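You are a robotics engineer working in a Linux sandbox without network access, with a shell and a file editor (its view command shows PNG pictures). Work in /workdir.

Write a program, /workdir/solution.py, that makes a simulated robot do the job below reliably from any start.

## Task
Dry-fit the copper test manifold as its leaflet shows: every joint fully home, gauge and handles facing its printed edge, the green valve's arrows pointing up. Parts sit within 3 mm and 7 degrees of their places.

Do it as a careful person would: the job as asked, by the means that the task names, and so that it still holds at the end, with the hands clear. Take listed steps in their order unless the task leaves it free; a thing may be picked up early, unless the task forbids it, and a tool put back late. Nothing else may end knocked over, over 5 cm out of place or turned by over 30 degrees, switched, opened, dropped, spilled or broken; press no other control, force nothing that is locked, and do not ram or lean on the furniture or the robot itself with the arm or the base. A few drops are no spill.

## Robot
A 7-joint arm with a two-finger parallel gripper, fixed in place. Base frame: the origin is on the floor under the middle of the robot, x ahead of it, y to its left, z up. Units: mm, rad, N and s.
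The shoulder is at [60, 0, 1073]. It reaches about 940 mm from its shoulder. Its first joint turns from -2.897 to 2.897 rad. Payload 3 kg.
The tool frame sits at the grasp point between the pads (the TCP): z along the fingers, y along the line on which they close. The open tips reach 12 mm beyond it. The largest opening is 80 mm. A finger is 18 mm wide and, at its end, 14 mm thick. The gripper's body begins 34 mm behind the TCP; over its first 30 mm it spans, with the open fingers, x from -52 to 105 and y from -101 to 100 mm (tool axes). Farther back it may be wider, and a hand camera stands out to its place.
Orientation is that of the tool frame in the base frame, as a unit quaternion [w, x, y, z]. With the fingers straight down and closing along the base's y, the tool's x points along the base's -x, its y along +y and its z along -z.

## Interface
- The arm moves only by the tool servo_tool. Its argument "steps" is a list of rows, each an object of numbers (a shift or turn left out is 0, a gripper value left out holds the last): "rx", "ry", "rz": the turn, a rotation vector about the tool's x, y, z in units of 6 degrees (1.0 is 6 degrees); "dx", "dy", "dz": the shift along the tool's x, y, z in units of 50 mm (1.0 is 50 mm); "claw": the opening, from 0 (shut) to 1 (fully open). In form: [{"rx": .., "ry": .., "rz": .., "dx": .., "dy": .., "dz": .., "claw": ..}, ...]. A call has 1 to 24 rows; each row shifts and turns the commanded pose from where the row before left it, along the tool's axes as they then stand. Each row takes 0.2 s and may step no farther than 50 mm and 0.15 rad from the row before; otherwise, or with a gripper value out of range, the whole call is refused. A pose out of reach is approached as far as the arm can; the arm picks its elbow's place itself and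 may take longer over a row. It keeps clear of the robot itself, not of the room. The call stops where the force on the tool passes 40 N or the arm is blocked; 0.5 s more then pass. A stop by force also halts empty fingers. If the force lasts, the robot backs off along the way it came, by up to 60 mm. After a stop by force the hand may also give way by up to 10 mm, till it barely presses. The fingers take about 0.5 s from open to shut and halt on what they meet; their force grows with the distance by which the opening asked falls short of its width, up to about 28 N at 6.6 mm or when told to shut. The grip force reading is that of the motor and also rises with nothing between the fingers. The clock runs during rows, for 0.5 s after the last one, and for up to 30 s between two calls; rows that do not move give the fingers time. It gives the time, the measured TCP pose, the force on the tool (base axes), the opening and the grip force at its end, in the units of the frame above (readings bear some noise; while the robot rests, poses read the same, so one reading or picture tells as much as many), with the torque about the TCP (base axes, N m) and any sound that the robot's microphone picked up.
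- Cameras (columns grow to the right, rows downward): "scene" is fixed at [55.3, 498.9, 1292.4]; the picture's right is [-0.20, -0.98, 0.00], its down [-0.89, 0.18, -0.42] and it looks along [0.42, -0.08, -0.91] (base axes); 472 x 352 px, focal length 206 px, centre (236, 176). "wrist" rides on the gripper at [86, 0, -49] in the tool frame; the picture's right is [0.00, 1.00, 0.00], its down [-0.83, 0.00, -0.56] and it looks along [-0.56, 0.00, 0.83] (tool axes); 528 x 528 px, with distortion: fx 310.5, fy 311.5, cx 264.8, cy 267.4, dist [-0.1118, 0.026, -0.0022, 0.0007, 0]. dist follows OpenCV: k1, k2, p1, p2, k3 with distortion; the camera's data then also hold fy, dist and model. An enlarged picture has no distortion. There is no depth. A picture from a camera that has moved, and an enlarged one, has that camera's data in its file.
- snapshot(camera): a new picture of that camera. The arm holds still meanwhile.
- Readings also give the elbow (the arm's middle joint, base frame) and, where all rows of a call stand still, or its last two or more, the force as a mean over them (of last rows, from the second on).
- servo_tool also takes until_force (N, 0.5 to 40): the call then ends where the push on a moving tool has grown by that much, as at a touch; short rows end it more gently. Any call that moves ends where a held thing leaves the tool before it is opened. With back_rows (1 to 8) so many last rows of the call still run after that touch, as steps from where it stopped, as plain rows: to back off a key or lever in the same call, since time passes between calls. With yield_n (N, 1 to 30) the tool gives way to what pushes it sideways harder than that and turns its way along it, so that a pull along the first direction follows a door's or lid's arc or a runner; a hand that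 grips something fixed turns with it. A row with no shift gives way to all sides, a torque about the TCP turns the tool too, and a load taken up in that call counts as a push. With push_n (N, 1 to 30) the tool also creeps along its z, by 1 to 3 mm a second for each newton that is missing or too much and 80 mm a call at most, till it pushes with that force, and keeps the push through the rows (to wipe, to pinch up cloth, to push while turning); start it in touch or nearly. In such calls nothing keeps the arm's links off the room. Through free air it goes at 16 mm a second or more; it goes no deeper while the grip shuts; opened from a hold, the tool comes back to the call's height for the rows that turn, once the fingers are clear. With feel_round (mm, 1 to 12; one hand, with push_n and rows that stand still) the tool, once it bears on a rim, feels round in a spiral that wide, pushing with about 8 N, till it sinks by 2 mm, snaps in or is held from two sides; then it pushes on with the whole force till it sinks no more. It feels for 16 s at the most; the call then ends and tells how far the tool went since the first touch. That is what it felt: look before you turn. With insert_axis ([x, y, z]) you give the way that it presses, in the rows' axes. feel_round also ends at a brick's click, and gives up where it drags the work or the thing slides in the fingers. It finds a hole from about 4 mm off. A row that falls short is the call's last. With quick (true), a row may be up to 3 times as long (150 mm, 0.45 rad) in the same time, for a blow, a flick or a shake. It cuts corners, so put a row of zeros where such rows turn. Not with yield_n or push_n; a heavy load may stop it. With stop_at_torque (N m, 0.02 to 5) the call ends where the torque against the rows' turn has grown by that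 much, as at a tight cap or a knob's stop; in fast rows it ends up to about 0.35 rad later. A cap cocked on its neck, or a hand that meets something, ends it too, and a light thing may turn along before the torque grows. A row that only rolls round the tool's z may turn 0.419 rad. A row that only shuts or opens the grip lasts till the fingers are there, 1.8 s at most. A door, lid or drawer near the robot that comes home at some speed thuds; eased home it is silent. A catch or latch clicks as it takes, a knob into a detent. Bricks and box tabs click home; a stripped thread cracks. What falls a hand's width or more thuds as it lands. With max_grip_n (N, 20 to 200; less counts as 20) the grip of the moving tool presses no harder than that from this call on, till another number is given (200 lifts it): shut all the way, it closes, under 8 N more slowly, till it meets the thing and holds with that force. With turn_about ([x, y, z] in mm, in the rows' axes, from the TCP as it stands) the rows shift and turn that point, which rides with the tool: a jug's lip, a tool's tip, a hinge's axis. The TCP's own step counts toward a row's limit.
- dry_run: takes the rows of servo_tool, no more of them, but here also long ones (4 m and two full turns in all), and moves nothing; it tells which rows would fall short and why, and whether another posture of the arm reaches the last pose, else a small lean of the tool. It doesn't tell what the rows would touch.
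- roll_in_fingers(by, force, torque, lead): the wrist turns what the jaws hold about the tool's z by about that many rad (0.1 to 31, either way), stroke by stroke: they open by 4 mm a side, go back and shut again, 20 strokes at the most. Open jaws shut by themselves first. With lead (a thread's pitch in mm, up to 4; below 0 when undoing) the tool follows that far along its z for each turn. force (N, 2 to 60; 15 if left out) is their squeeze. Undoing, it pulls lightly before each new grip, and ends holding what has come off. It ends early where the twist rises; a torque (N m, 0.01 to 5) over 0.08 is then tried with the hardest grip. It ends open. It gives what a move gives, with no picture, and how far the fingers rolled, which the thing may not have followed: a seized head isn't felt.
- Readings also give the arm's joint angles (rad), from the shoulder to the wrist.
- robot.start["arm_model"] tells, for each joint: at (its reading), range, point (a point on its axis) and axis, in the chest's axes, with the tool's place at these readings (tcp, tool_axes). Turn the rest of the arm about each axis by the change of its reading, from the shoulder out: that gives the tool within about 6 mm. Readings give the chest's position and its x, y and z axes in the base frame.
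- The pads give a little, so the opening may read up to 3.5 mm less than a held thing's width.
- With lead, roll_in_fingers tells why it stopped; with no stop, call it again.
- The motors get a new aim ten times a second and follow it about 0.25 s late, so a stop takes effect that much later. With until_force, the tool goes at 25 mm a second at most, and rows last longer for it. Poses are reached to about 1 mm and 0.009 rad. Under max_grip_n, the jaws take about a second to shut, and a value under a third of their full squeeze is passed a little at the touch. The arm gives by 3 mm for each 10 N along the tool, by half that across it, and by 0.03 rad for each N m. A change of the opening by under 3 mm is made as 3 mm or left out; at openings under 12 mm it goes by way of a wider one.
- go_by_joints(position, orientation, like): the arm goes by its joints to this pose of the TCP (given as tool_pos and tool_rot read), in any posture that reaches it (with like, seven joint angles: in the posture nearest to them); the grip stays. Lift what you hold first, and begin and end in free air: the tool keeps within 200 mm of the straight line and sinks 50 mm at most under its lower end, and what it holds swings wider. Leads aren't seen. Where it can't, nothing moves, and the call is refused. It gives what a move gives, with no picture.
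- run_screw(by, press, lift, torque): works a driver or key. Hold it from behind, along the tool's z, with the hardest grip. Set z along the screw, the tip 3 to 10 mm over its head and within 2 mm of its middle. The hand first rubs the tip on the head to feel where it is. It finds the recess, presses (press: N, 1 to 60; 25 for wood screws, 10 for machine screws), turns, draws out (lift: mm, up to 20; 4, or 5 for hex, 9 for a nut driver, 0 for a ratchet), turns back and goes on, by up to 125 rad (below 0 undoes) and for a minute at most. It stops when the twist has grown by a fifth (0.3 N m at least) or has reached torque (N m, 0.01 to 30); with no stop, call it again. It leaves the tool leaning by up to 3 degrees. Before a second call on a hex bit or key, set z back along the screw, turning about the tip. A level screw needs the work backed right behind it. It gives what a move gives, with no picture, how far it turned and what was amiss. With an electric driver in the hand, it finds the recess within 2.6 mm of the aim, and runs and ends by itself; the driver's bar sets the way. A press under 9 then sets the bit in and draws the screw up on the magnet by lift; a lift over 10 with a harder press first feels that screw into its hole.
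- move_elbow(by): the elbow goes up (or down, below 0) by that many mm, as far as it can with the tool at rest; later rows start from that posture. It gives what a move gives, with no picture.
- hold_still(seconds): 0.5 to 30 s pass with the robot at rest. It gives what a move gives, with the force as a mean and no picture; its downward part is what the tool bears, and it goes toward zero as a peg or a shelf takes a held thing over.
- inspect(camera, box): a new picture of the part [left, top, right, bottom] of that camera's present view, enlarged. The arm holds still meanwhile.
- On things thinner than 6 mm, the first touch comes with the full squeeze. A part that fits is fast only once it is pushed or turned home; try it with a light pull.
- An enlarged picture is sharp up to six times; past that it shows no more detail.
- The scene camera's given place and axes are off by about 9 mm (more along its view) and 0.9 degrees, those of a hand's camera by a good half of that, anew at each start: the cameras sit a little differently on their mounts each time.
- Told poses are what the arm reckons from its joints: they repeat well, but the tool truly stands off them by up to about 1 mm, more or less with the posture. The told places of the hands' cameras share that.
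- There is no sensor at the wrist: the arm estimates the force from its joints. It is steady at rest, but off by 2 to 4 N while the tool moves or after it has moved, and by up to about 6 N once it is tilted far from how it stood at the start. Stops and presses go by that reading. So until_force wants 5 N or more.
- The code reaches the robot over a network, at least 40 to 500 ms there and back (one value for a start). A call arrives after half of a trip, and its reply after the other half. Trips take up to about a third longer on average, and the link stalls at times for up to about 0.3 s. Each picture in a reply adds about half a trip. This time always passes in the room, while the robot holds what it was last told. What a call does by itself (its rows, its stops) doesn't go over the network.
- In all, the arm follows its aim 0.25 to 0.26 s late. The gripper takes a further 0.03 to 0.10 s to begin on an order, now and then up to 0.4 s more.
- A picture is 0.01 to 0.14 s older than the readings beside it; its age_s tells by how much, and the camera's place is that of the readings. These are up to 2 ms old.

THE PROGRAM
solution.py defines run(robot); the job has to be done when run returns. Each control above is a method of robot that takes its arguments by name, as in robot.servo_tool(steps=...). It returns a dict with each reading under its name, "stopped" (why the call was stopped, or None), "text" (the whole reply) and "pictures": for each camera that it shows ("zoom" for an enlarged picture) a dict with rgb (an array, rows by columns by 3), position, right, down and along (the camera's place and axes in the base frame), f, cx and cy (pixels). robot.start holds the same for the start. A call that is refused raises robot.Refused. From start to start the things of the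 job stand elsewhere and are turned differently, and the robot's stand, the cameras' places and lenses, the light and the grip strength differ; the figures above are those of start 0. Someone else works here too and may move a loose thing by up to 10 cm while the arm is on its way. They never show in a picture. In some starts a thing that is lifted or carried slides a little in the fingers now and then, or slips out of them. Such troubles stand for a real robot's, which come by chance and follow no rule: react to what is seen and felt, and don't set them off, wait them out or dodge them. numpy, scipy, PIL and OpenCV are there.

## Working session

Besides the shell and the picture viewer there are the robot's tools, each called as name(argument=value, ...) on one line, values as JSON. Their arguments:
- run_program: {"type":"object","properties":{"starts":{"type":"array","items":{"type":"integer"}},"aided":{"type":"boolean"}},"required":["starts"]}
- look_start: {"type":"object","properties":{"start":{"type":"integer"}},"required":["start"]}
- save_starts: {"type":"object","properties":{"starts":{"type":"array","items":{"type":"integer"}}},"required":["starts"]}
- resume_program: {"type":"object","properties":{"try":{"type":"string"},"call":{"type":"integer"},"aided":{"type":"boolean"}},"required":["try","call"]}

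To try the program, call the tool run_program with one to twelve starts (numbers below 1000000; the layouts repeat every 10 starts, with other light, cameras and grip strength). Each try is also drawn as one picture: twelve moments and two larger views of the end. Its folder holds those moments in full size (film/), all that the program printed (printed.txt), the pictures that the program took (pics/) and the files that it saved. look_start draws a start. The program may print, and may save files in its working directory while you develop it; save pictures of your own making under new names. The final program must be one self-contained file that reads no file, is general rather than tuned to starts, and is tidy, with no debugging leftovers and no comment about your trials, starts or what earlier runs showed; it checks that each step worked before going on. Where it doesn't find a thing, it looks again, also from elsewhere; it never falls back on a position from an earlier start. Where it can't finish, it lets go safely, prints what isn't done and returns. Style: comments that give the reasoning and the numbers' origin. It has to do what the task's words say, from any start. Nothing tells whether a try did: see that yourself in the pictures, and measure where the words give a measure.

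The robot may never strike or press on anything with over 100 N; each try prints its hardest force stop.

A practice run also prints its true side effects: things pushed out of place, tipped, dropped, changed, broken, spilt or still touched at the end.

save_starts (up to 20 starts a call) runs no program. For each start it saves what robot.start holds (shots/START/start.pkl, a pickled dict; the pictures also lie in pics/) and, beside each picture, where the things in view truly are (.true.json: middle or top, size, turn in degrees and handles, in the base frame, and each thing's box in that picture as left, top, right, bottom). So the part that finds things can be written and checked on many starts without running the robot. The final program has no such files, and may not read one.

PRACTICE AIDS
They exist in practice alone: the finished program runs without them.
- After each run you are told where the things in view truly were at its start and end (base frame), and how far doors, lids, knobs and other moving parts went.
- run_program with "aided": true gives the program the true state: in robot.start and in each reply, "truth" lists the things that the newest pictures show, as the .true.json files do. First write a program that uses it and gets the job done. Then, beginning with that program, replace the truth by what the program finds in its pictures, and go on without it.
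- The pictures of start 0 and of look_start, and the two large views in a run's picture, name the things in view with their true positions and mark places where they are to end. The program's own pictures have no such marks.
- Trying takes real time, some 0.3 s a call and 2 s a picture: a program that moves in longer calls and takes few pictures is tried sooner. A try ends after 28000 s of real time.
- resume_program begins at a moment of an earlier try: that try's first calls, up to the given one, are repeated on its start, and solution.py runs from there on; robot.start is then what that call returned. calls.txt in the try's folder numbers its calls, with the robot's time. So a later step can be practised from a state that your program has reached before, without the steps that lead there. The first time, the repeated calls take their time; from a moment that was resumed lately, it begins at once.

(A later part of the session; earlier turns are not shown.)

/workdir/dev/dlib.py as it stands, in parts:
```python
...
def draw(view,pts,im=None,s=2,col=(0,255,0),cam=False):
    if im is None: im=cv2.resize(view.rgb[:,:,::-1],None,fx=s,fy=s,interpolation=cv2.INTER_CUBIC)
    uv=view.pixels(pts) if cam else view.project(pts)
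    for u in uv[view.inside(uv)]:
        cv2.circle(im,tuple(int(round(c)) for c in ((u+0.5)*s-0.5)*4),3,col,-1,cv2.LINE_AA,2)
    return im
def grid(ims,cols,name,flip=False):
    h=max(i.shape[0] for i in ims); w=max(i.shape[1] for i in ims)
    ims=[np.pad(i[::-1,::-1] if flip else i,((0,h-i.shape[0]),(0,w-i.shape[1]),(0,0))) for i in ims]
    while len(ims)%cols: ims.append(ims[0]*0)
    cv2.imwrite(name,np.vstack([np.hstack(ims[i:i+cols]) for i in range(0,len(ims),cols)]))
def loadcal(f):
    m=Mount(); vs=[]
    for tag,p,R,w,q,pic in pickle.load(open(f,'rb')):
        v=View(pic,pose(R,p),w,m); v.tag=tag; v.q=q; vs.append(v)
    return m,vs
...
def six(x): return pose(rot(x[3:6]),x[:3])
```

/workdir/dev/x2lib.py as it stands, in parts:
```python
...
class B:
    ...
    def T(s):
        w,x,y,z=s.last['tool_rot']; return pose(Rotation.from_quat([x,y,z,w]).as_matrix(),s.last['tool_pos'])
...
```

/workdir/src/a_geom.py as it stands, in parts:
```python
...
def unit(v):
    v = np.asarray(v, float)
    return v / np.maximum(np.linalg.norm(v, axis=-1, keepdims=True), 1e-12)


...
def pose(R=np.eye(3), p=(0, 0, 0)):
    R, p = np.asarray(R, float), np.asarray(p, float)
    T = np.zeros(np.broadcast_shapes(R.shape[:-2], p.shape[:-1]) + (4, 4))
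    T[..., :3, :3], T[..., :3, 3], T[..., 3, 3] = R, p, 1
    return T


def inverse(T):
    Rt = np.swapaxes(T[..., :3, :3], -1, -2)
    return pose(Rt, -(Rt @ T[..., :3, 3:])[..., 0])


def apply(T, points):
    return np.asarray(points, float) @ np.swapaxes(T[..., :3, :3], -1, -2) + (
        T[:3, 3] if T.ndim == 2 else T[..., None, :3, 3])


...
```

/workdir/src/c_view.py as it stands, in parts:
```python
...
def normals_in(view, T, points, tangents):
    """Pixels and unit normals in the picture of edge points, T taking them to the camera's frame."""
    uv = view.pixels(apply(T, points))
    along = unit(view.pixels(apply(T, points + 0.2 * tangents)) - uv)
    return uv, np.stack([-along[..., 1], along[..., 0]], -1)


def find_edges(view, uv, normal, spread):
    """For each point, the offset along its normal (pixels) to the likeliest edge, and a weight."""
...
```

View /workdir/view/a.png

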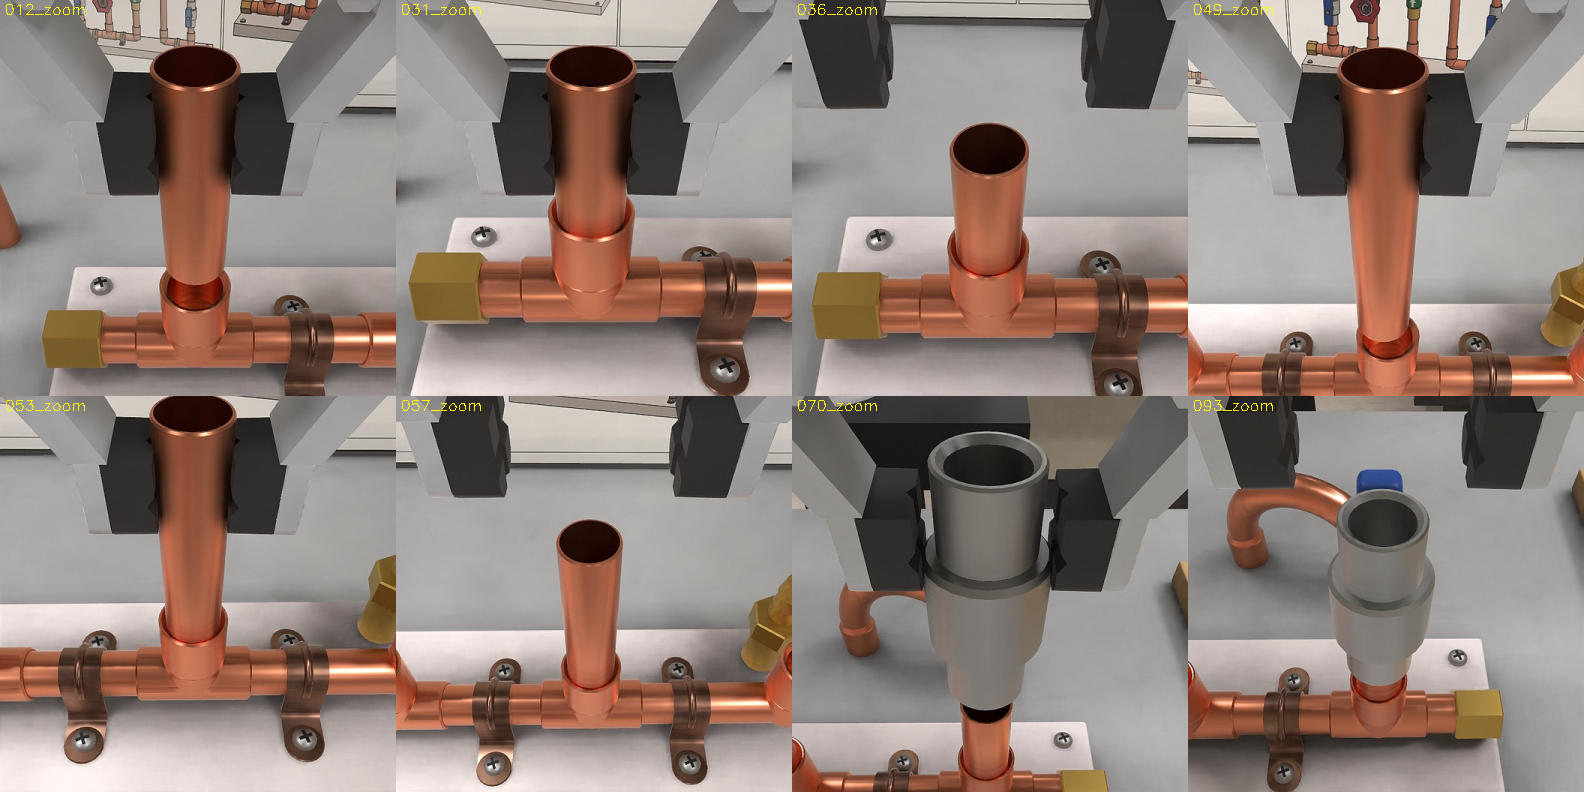

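```bash
cd /workdir; cat > dev/t.py <<'E'
exec(open('dev/dlib.py').read())
from scipy.optimize import least_squares
res=pickle.load(open('dev/cal_x.pkl','rb'))
CAM=pose(np.array([[0,-.8266,-.5627],[1,0,0],[0,-.5627,.8266]]),[86,0,-48.4])
allv=[]
rel=[]
for st in (2,12,22,32):
    m,vs=loadcal(f'runs/006_start{st}/cal.pkl'); m.error=six(res[st][:6])
    for v in vs: T=inverse(v.tool)@v.told; rel.append(np.r_[T[:3,3],T[:3,2],T[:3,0]])
    for v in vs[1:5]: v.st=st; allv.append(v)
print(np.round(np.mean(rel,0),4).tolist(),np.std(rel,0).round(4).tolist())
def segs(d,w):
    a,z0,z1,t,tf,to=d
    out=[]
    for s in (1,-1):
        h=w/2
        out+=[([a,s*(h+3),z1],[a,s*(h+t-1),z1]),([-a,s*(h+3),z0],[-a,s*(h+tf-1),z0]),([a,s*(h+t),z0+1],[a,s*(h+t),z1-1]),
              ([-a+1,s*(h+tf),z0],[a-1,s*(h+tf),z0]),([a,s*(h+3),z0],[a,s*(h+tf-1),z0])]
    P=np.vstack([np.linspace(p,q,8) for p,q in out]); Tn=np.vstack([np.tile(unit(np.subtract(q,p)),(8,1)) for p,q in out])
    return P,Tn
d=np.array([9,-10,12,9.5,7.5,14.])
ims=[]
for v in allv[:4]+allv[12:16]:
    P,Tn=segs(d,v.opening); ims.append(draw(v,apply(inverse(CAM@v.mount.error),P),s=1,cam=True)[:400,60:460])
grid(ims,4,'view/a.png')
E
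time python3 dev/t.py
```

```text
[85.8564, 0.0311, -48.2563, -0.5621, -0.0007, 0.8271, -0.0011, 1.0, 0.0001] [0.3514, 0.4137, 0.3377, 0.0017, 0.0016, 0.0011, 0.0025, 0.0, 0.0012]
real	0m0.648s
user	0m0.607s
sys	0m0.156s
```

View /workdir/view/a.png

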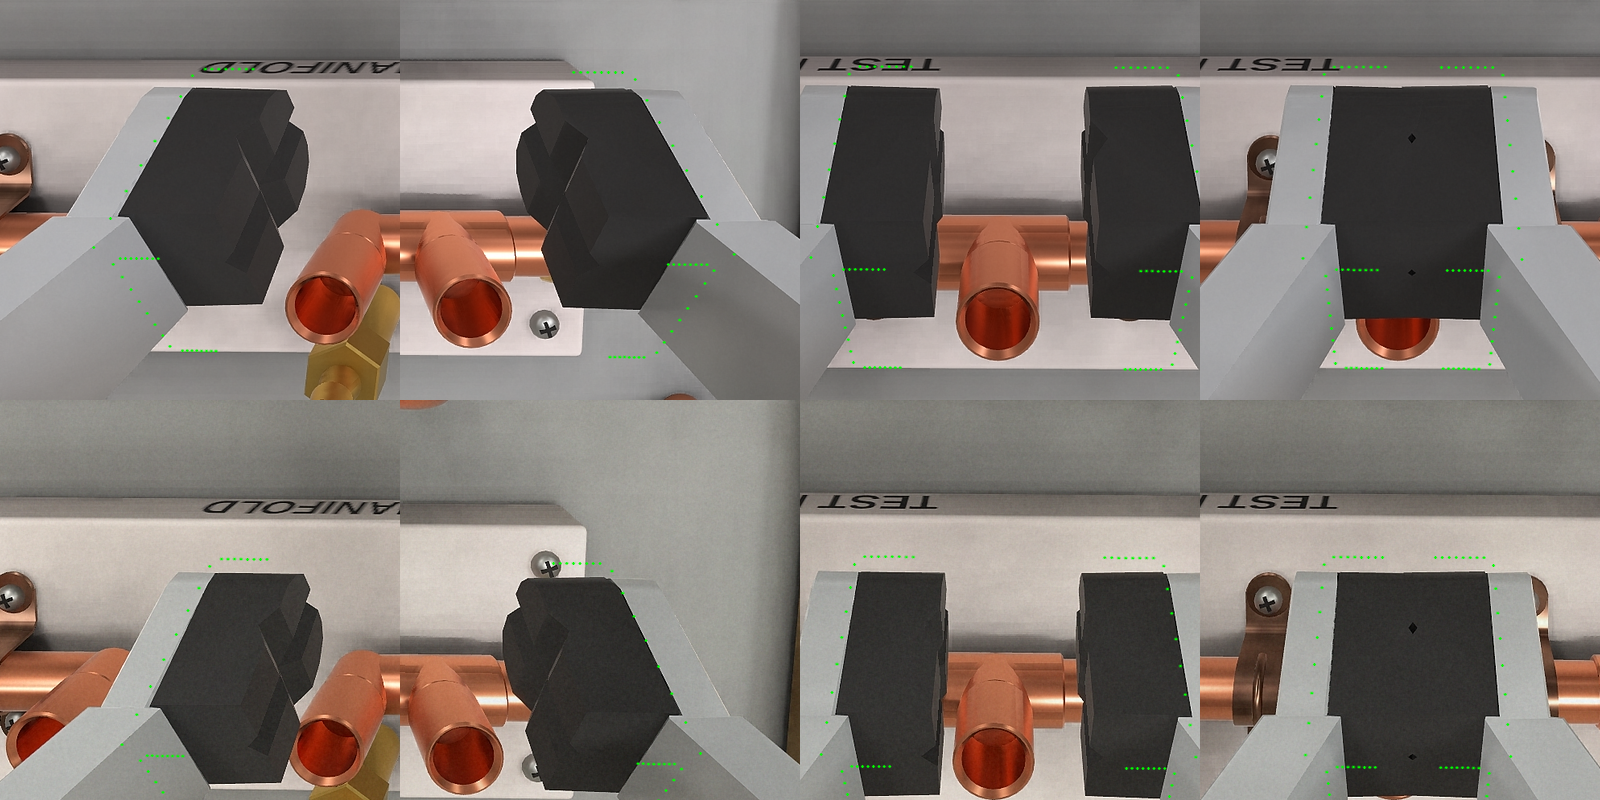

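```bash
cd /workdir; python3 - <<'E'
s=open('dev/t.py').read()
s=s[:s.index('d=np.array([9,-10')]+'''
d=np.array([9,-6,10,8.5,7.3,14.]); errs={st:res[st][:6].copy() for st in res}
sts=list(res)
def unpack(x): return x[:6],{st:x[6+6*i:12+6*i] for i,st in enumerate(sts)}
x=np.r_[d,np.concatenate([errs[s] for s in sts])]; x0=x.copy()
pr=np.r_[0.05,3,3,3,3,1,np.tile([.7,.7,.7,.002,.002,.002],4)]
def pix(x,v):
    d,e=unpack(x); P,Tn=segs(d,v.opening); return normals_in(v,inverse(CAM@six(e[v.st])),P,Tn)
for sp in (8,6,4,3,2,1.5,1):
    obs=[]
    for v in allv:
        uv,n=pix(x,v); off,w=find_edges(v,uv,n,sp); obs.append((uv+off[:,None]*n,n,w))
    f=lambda x: np.r_[np.concatenate([((pix(x,v)[0]-u)*n).sum(1)*w for v,(u,n,w) in zip(allv,obs)])/2,(x-x0)/pr]
    x=least_squares(f,x,loss='soft_l1',f_scale=sp/3,x_scale=pr).x
d,e=unpack(x); print(d)
for st in sts: print(st,e[st][:3]-errs[st][:3],np.degrees(e[st][3:]-errs[st][3:]))
r=f(x)[:len(allv)*80].reshape(len(allv),10,8)*2; print(np.median(r,2))
ims=[]
for v in allv[:4]+allv[12:16]:
    P,Tn=segs(d,v.opening); ims.append(draw(v,apply(inverse(CAM@six(e[v.st])),P),s=1,cam=True)[60:460,60:460])
grid(ims,4,'view/a.png')
'''
open('dev/t.py','w').write(s)
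E
python3 dev/t.py
```

```text
[85.8564, 0.0311, -48.2563, -0.5621, -0.0007, 0.8271, -0.0011, 1.0, 0.0001] [0.3514, 0.4137, 0.3377, 0.0017, 0.0016, 0.0011, 0.0025, 0.0, 0.0012]
[ 8.17 -7.96  7.27  8.1   6.75 14.  ]
2 [0.22 2.39 0.25] [-0.02 -0.03  0.18]
12 [-0.42  2.43  0.58] [-0.01  0.01 -0.14]
22 [-0.3   2.59  0.6 ] [-0.02  0.01  0.  ]
32 [-0.49  3.13  0.19] [ 0.04  0.03 -0.01]
[[ 0.    0.    0.    0.    0.    0.23 -0.29  0.07  0.02 -0.01]
 [ 0.11  0.05 -0.65  0.01  0.01  0.    0.    0.    0.    0.  ]
 [ 0.09 -0.46  0.01 -0.    0.    0.91 -0.53 -0.01 -0.01 -0.01]
 [ 0.21  0.14  0.11  0.78  0.04  0.74 -0.18 -0.34 -0.08  0.  ]
 [ 0.    0.    0.    0.    0.   -0.01 -0.27 -0.02  0.3  -0.  ]
 [ 0.12 -0.45  0.    0.06  0.01  0.    0.    0.    0.    0.  ]
 [ 0.22  0.1  -0.    0.    0.    0.63 -0.45  0.03  0.03  0.02]
 [ 0.34 -0.06 -0.61  0.01  0.    0.6  -0.09 -0.09  0.21 -0.02]
 [ 0.    0.    0.    0.    0.    0.05 -0.22  0.09  0.16 -0.  ]
 [ 0.05 -0.14 -0.41  0.14  0.02  0.    0.    0.    0.    0.  ]
 [ 0.05  0.08 -0.    0.01  0.01  0.69 -0.21 -0.01  0.    0.  ]
 [ 0.29  0.01 -0.04  0.53  0.03  0.46  0.05 -0.37 -0.19 -0.01]
 [ 0.    0.    0.    0.    0.   -0.29  0.09 -0.76  0.32 -0.  ]
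 [ 0.51 -0.69  0.9  -0.1   0.26  0.    0.    0.    0.    0.  ]
 [ 0.95 -0.08  0.03 -0.03  0.02  0.11 -0.07 -0.02 -0.01 -0.06]
 [ 1.04 -0.16 -0.71 -0.15  0.08  0.1   0.14 -0.08  0.42  0.03]]
```

View /workdir/view/a.png

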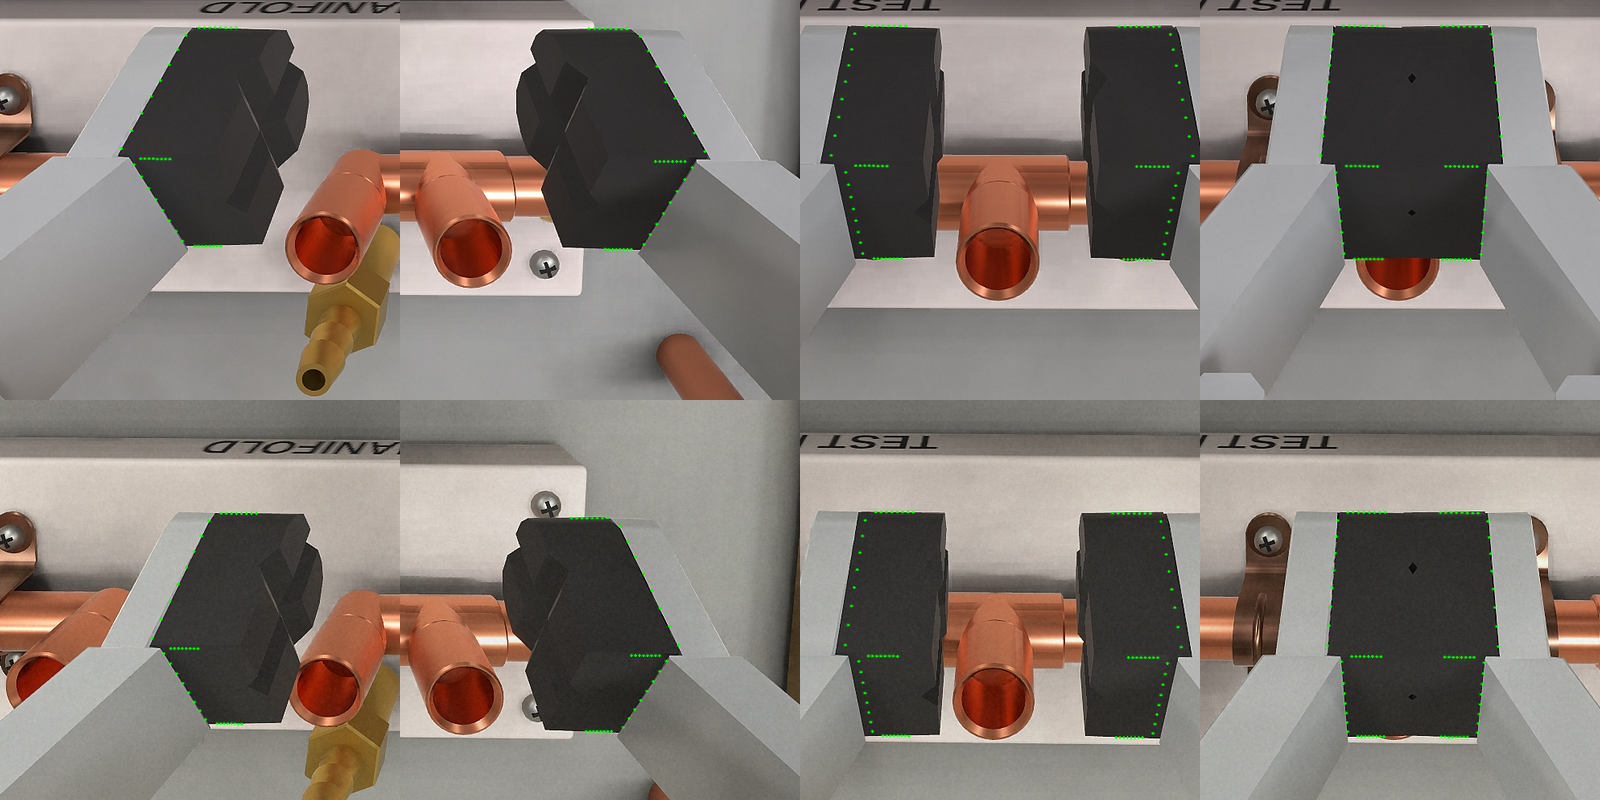

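```bash
cd /workdir; python3 - <<'E'
s=open('dev/t.py').read()
s=s.replace("vs[1:5]","vs[1:4]").replace("d=np.array([9,-6,10,8.5,7.3,14.])","d=np.array([8.5,-6,9.5,9.2,7.8,8.5])").replace("pr=np.r_[0.05,3,3,3,3,1,","pr=np.r_[2,3,3,3,3,2,").replace("[-a,s*(h+3),z0],[-a,s*(h+tf-1),z0]","[-to,s*(h+3),z0],[-to,s*(h+tf-1),z0]").replace("allv[:4]+allv[12:16]","allv[:3]+allv[9:12]").replace("grid(ims,4","grid(ims,3").replace("(8,6,4,3","(12,10,8,6,4,3").replace("; print(np.median(r,2))","; print(np.abs(np.median(r,2)).max(0))")
open('dev/t.py','w').write(s)
E
python3 dev/t.py
```

```text
[85.8564, 0.0311, -48.2563, -0.5621, -0.0007, 0.8271, -0.0011, 1.0, 0.0001] [0.3514, 0.4137, 0.3377, 0.0017, 0.0016, 0.0011, 0.0025, 0.0, 0.0012]
[ 8.33 -5.62 10.11  9.5   8.09  8.36]
2 [ 0.23 -0.08 -0.07] [-0.   -0.02  0.18]
12 [-0.41 -0.12  0.23] [ 0.    0.   -0.13]
22 [-0.32  0.04  0.04] [-0.01  0.01  0.01]
32 [-0.49  0.25 -0.3 ] [ 0.01  0.02 -0.02]
[1.09 0.57 0.83 0.66 0.04 0.74 0.36 0.55 0.39 0.02]
```

View /workdir/view/a.png

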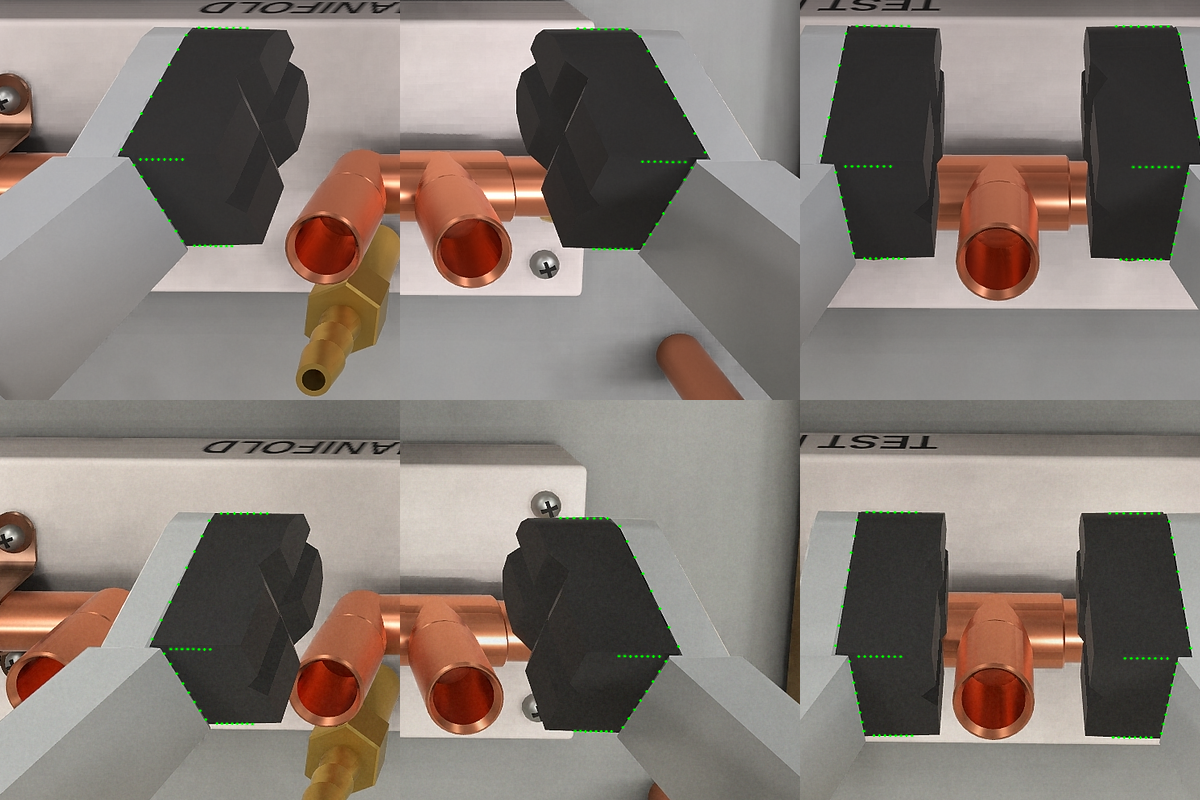

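```bash
cd /workdir; ls; ls src dev runs; cat src/a_geom.py
```

```text
dev
pics
runs
shots
solution.py
src
start0
view
dev:
cal_x.pkl
dlib.py
ls_truth.py
mont.py
t.py
x1.py
x2lib.py
xlib.py

runs:
002_start1
003_start2
004_start2
005_start9
006_start12
006_start2
006_start22
006_start32
007_start2

src:
a_geom.py
c_view.py
import numpy as np
import cv2
from scipy import ndimage
from scipy.spatial.transform import Rotation

# ----------------------------------------------------------------------------- geometry
# A pose is a 4 x 4 matrix; lengths are in mm and angles in rad.

X, Y, Z = np.eye(3)


def unit(v):
    v = np.asarray(v, float)
    return v / np.maximum(np.linalg.norm(v, axis=-1, keepdims=True), 1e-12)


def rot(vector):
    return Rotation.from_rotvec(np.array(vector, float)).as_matrix()


def rotvec(R):
    return Rotation.from_matrix(R).as_rotvec()


def pose(R=np.eye(3), p=(0, 0, 0)):
    R, p = np.asarray(R, float), np.asarray(p, float)
    T = np.zeros(np.broadcast_shapes(R.shape[:-2], p.shape[:-1]) + (4, 4))
    T[..., :3, :3], T[..., :3, 3], T[..., 3, 3] = R, p, 1
    return T


def inverse(T):
    Rt = np.swapaxes(T[..., :3, :3], -1, -2)
    return pose(Rt, -(Rt @ T[..., :3, 3:])[..., 0])


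def apply(T, points):
    return np.asarray(points, float) @ np.swapaxes(T[..., :3, :3], -1, -2) + (
        T[:3, 3] if T.ndim == 2 else T[..., None, :3, 3])


def shifted(T, by):
    return pose(T[..., :3, :3], T[..., :3, 3] + by)


def frame_along(axis):
    """Some rotation whose z is the given axis."""
    z = unit(axis)
    x = unit(np.cross(Y if abs(z[1]) < 0.9 else X, z))
    return np.column_stack([x, np.cross(z, x), z])


def angle_between(a, b):
    return np.arccos(np.clip(np.sum(unit(a) * unit(b), -1), -1, 1))


def wrap(angle):
    return (angle + np.pi) % (2 * np.pi) - np.pi


def heading(v):
    return np.arctan2(v[1], v[0])


class Cone:
    """A cone or cylinder from a to b. `rims` lists the circles (0 at a, 1 at b; radius) that
    show as edges; `sides` is False where the true outline is not round (a hexagon, say)."""

    def __init__(self, a, b, ra, rb, colour, rims=None, sides=True):
        a, b = np.array(a, float), np.array(b, float)
        self.frame, self.length = pose(frame_along(b - a), a), np.linalg.norm(b - a)
        self.ra, self.rb, self.colour, self.sides = ra, rb, colour, sides
        self.rims = [(0, ra), (1, rb)] if rims is None else rims
        self.centre, self.reach = (a + b) / 2, np.hypot(self.length / 2, max(ra, rb))
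        self.into = inverse(self.frame)

    def distance(self, points):
        q = apply(self.into, points)
        z = q[..., 2]
        radius = self.ra + (self.rb - self.ra) * np.clip(z / self.length, 0, 1)
        u, v = np.hypot(q[..., 0], q[..., 1]) - radius, np.abs(z - self.length / 2) - self.length / 2
        return np.hypot(np.maximum(u, 0), np.maximum(v, 0)) + np.minimum(np.maximum(u, v), 0)

    def entry(self, eye, rays):
        """The least t at which eye + t * ray is inside; infinite where the ray misses."""
        o, d = apply(self.into, eye), rays @ self.frame[:3, :3]
        k = (self.rb - self.ra) / self.length
        r, dz = self.ra + k * o[2], np.where(np.abs(d[:, 2]) < 1e-9, 1e-9, d[:, 2])
        a = d[:, 0] ** 2 + d[:, 1] ** 2 - (k * dz) ** 2
        a = np.where(np.abs(a) < 1e-9, 1e-9, a)
        b = o[0] * d[:, 0] + o[1] * d[:, 1] - r * k * dz
        square = b * b - a * (o[0] ** 2 + o[1] ** 2 - r * r)
        root = np.sqrt(np.maximum(square, 0))
        t0, t1 = (-b - root) / a, (-b + root) / a
        # A ray steeper than the cone's side stays inside it toward the wide end.
        near = np.where((a < 0) & (k * dz < 0), -np.inf, t0)
        far = np.where((a < 0) & (k * dz > 0), np.inf, t1)
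        s0, s1 = -o[2] / dz, (self.length - o[2]) / dz
        near, far = np.maximum(near, np.minimum(s0, s1)), np.minimum(far, np.maximum(s0, s1))
        return np.where((square > 0) & (near < far) & (near > 0), near, np.inf)

    def edges(self, eye, pitch):
        """Points on the rims and on the outline as seen from the eye, with their tangents."""
        points, tangents = [np.zeros((0, 3))], [np.zeros((0, 3))]
        for end, r in self.rims:
            t = np.linspace(0, 2 * np.pi, max(8, int(2 * np.pi * r / pitch)), endpoint=False)
            points.append(np.column_stack([r * np.cos(t), r * np.sin(t), 0 * t + end * self.length]))
            tangents.append(np.column_stack([-np.sin(t), np.cos(t), 0 * t]))
        o, k = apply(self.into, eye), (self.rb - self.ra) / self.length
        cosine = (self.ra + k * o[2]) / max(np.hypot(o[0], o[1]), 1e-6)
        if self.sides and abs(cosine) < 0.98:
            n = max(1, int(self.length / pitch))
            z = (np.arange(n) + 0.5) / n * self.length
            for t in heading(o) + np.array([1, -1]) * np.arccos(cosine):
                out = np.array([np.cos(t), np.sin(t), 0])
                points.append(np.outer(self.ra + k * z, out) + np.outer(z, Z))
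                tangents.append(np.tile(unit(k * out + Z), (n, 1)))
        return apply(self.frame, np.vstack(points)), np.vstack(tangents) @ self.frame[:3, :3].T

    def surface(self, pitch):
        rings = [(self.ra + (self.rb - self.ra) * s, s * self.length)
                 for s in np.linspace(0, 1, int(np.ceil(self.length / pitch)) + 1)]
        rings += [(r, z) for top, z in ((self.ra, 0), (self.rb, self.length))
                  for r in np.arange(top - pitch, 0, -pitch)]
        points = []
        for r, z in rings:
            t = np.linspace(0, 2 * np.pi, int(np.ceil(2 * np.pi * r / pitch)), endpoint=False)
            points.append(np.column_stack([r * np.cos(t), r * np.sin(t), 0 * t + z]))
        return apply(self.frame, np.vstack(points))


class Box:
    """A box between two corners, given in `frame`."""

    def __init__(self, low, high, colour, frame=np.eye(4), sides=True):
        low, high = np.array(low, float), np.array(high, float)
        self.frame = frame @ pose(p=(low + high) / 2)
        self.half, self.colour, self.sides = np.abs(high - low) / 2, colour, sides
        self.centre, self.reach = self.frame[:3, 3], np.linalg.norm(self.half)
        self.into = inverse(self.frame)

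    def distance(self, points):
        q = np.abs(apply(self.into, points)) - self.half
        return np.linalg.norm(np.maximum(q, 0), axis=-1) + np.minimum(q.max(-1), 0)

    def entry(self, eye, rays):
        o, d = apply(self.into, eye), rays @ self.frame[:3, :3]
        d = np.where(np.abs(d) < 1e-9, 1e-9, d)
        a, b = (-self.half - o) / d, (self.half - o) / d
        near, far = np.minimum(a, b).max(1), np.maximum(a, b).min(1)
        return np.where((near < far) & (near > 0), near, np.inf)

    def edges(self, eye, pitch):
        points, tangents = [np.zeros((0, 3))], [np.zeros((0, 3))]
        for i in range(3 if self.sides else 0):
            n = max(1, int(2 * self.half[i] / pitch))
            for u, v in ((1, 1), (1, -1), (-1, 1), (-1, -1)):
                line = np.tile(np.roll([0., u, v], i), (n, 1))
                line[:, i] = (2 * np.arange(n) + 1) / n - 1
                points.append(line * self.half)
                tangents.append(np.tile(np.eye(3)[i], (n, 1)))
        return apply(self.frame, np.vstack(points)), np.vstack(tangents) @ self.frame[:3, :3].T

    def surface(self, pitch):
        axes = [np.linspace(-h, h, int(np.ceil(2 * h / pitch)) + 1) for h in self.half]
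        grid = np.stack(np.meshgrid(*axes), -1).reshape(-1, 3)
        return apply(self.frame, grid[(np.abs(grid) > self.half - 1e-6).any(1)])


class Shape:
    """A rigid union of cones and boxes."""

    def __init__(self, solids):
        self.solids = solids
        self.skins = {}
        corners = np.vstack([s.surface(max(4, s.reach / 3)) for s in solids])
        self.centre = (corners.min(0) + corners.max(0)) / 2
        self.reach = np.linalg.norm(corners - self.centre, axis=1).max()

    def distance(self, points):
        return np.min([s.distance(points) for s in self.solids], axis=0)

    def entries(self, eye, rays):
        return np.array([s.entry(eye, rays) for s in self.solids])

    def hides(self, eye, points, slack=0.6):
        """Which points lie more than the slack behind the surface, seen from the eye."""
        rays = points - eye
        length = np.linalg.norm(rays, axis=1)
        hidden = np.zeros(len(points), bool)
        near = np.linalg.norm(np.cross(rays, self.centre - eye), axis=1) < self.reach * length
        if near.any():
            hidden[near] = (1 - self.entries(eye, rays[near]).min(0)) * length[near] > slack
        return hidden

    def edges(self, eye, pitch):
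        """The edge points that the shape itself doesn't hide, with their tangents."""
        found = [s.edges(eye, pitch) for s in self.solids]
        points, tangents = (np.vstack(column) for column in zip(*found))
        # A ray along an outline only grazes its own cone, so it's aimed a hair to each side.
        aside = 0.05 * unit(np.cross(points - eye, tangents))
        seen = ~(self.hides(eye, points + aside) & self.hides(eye, points - aside))
        return points[seen], tangents[seen]

    def skin(self, pitch):
        """Points on the outer surface, about a pitch apart."""
        if pitch not in self.skins:
            points = np.vstack([s.surface(pitch) for s in self.solids])
            self.skins[pitch] = points[self.distance(points) > -0.3]
        return self.skins[pitch]
```

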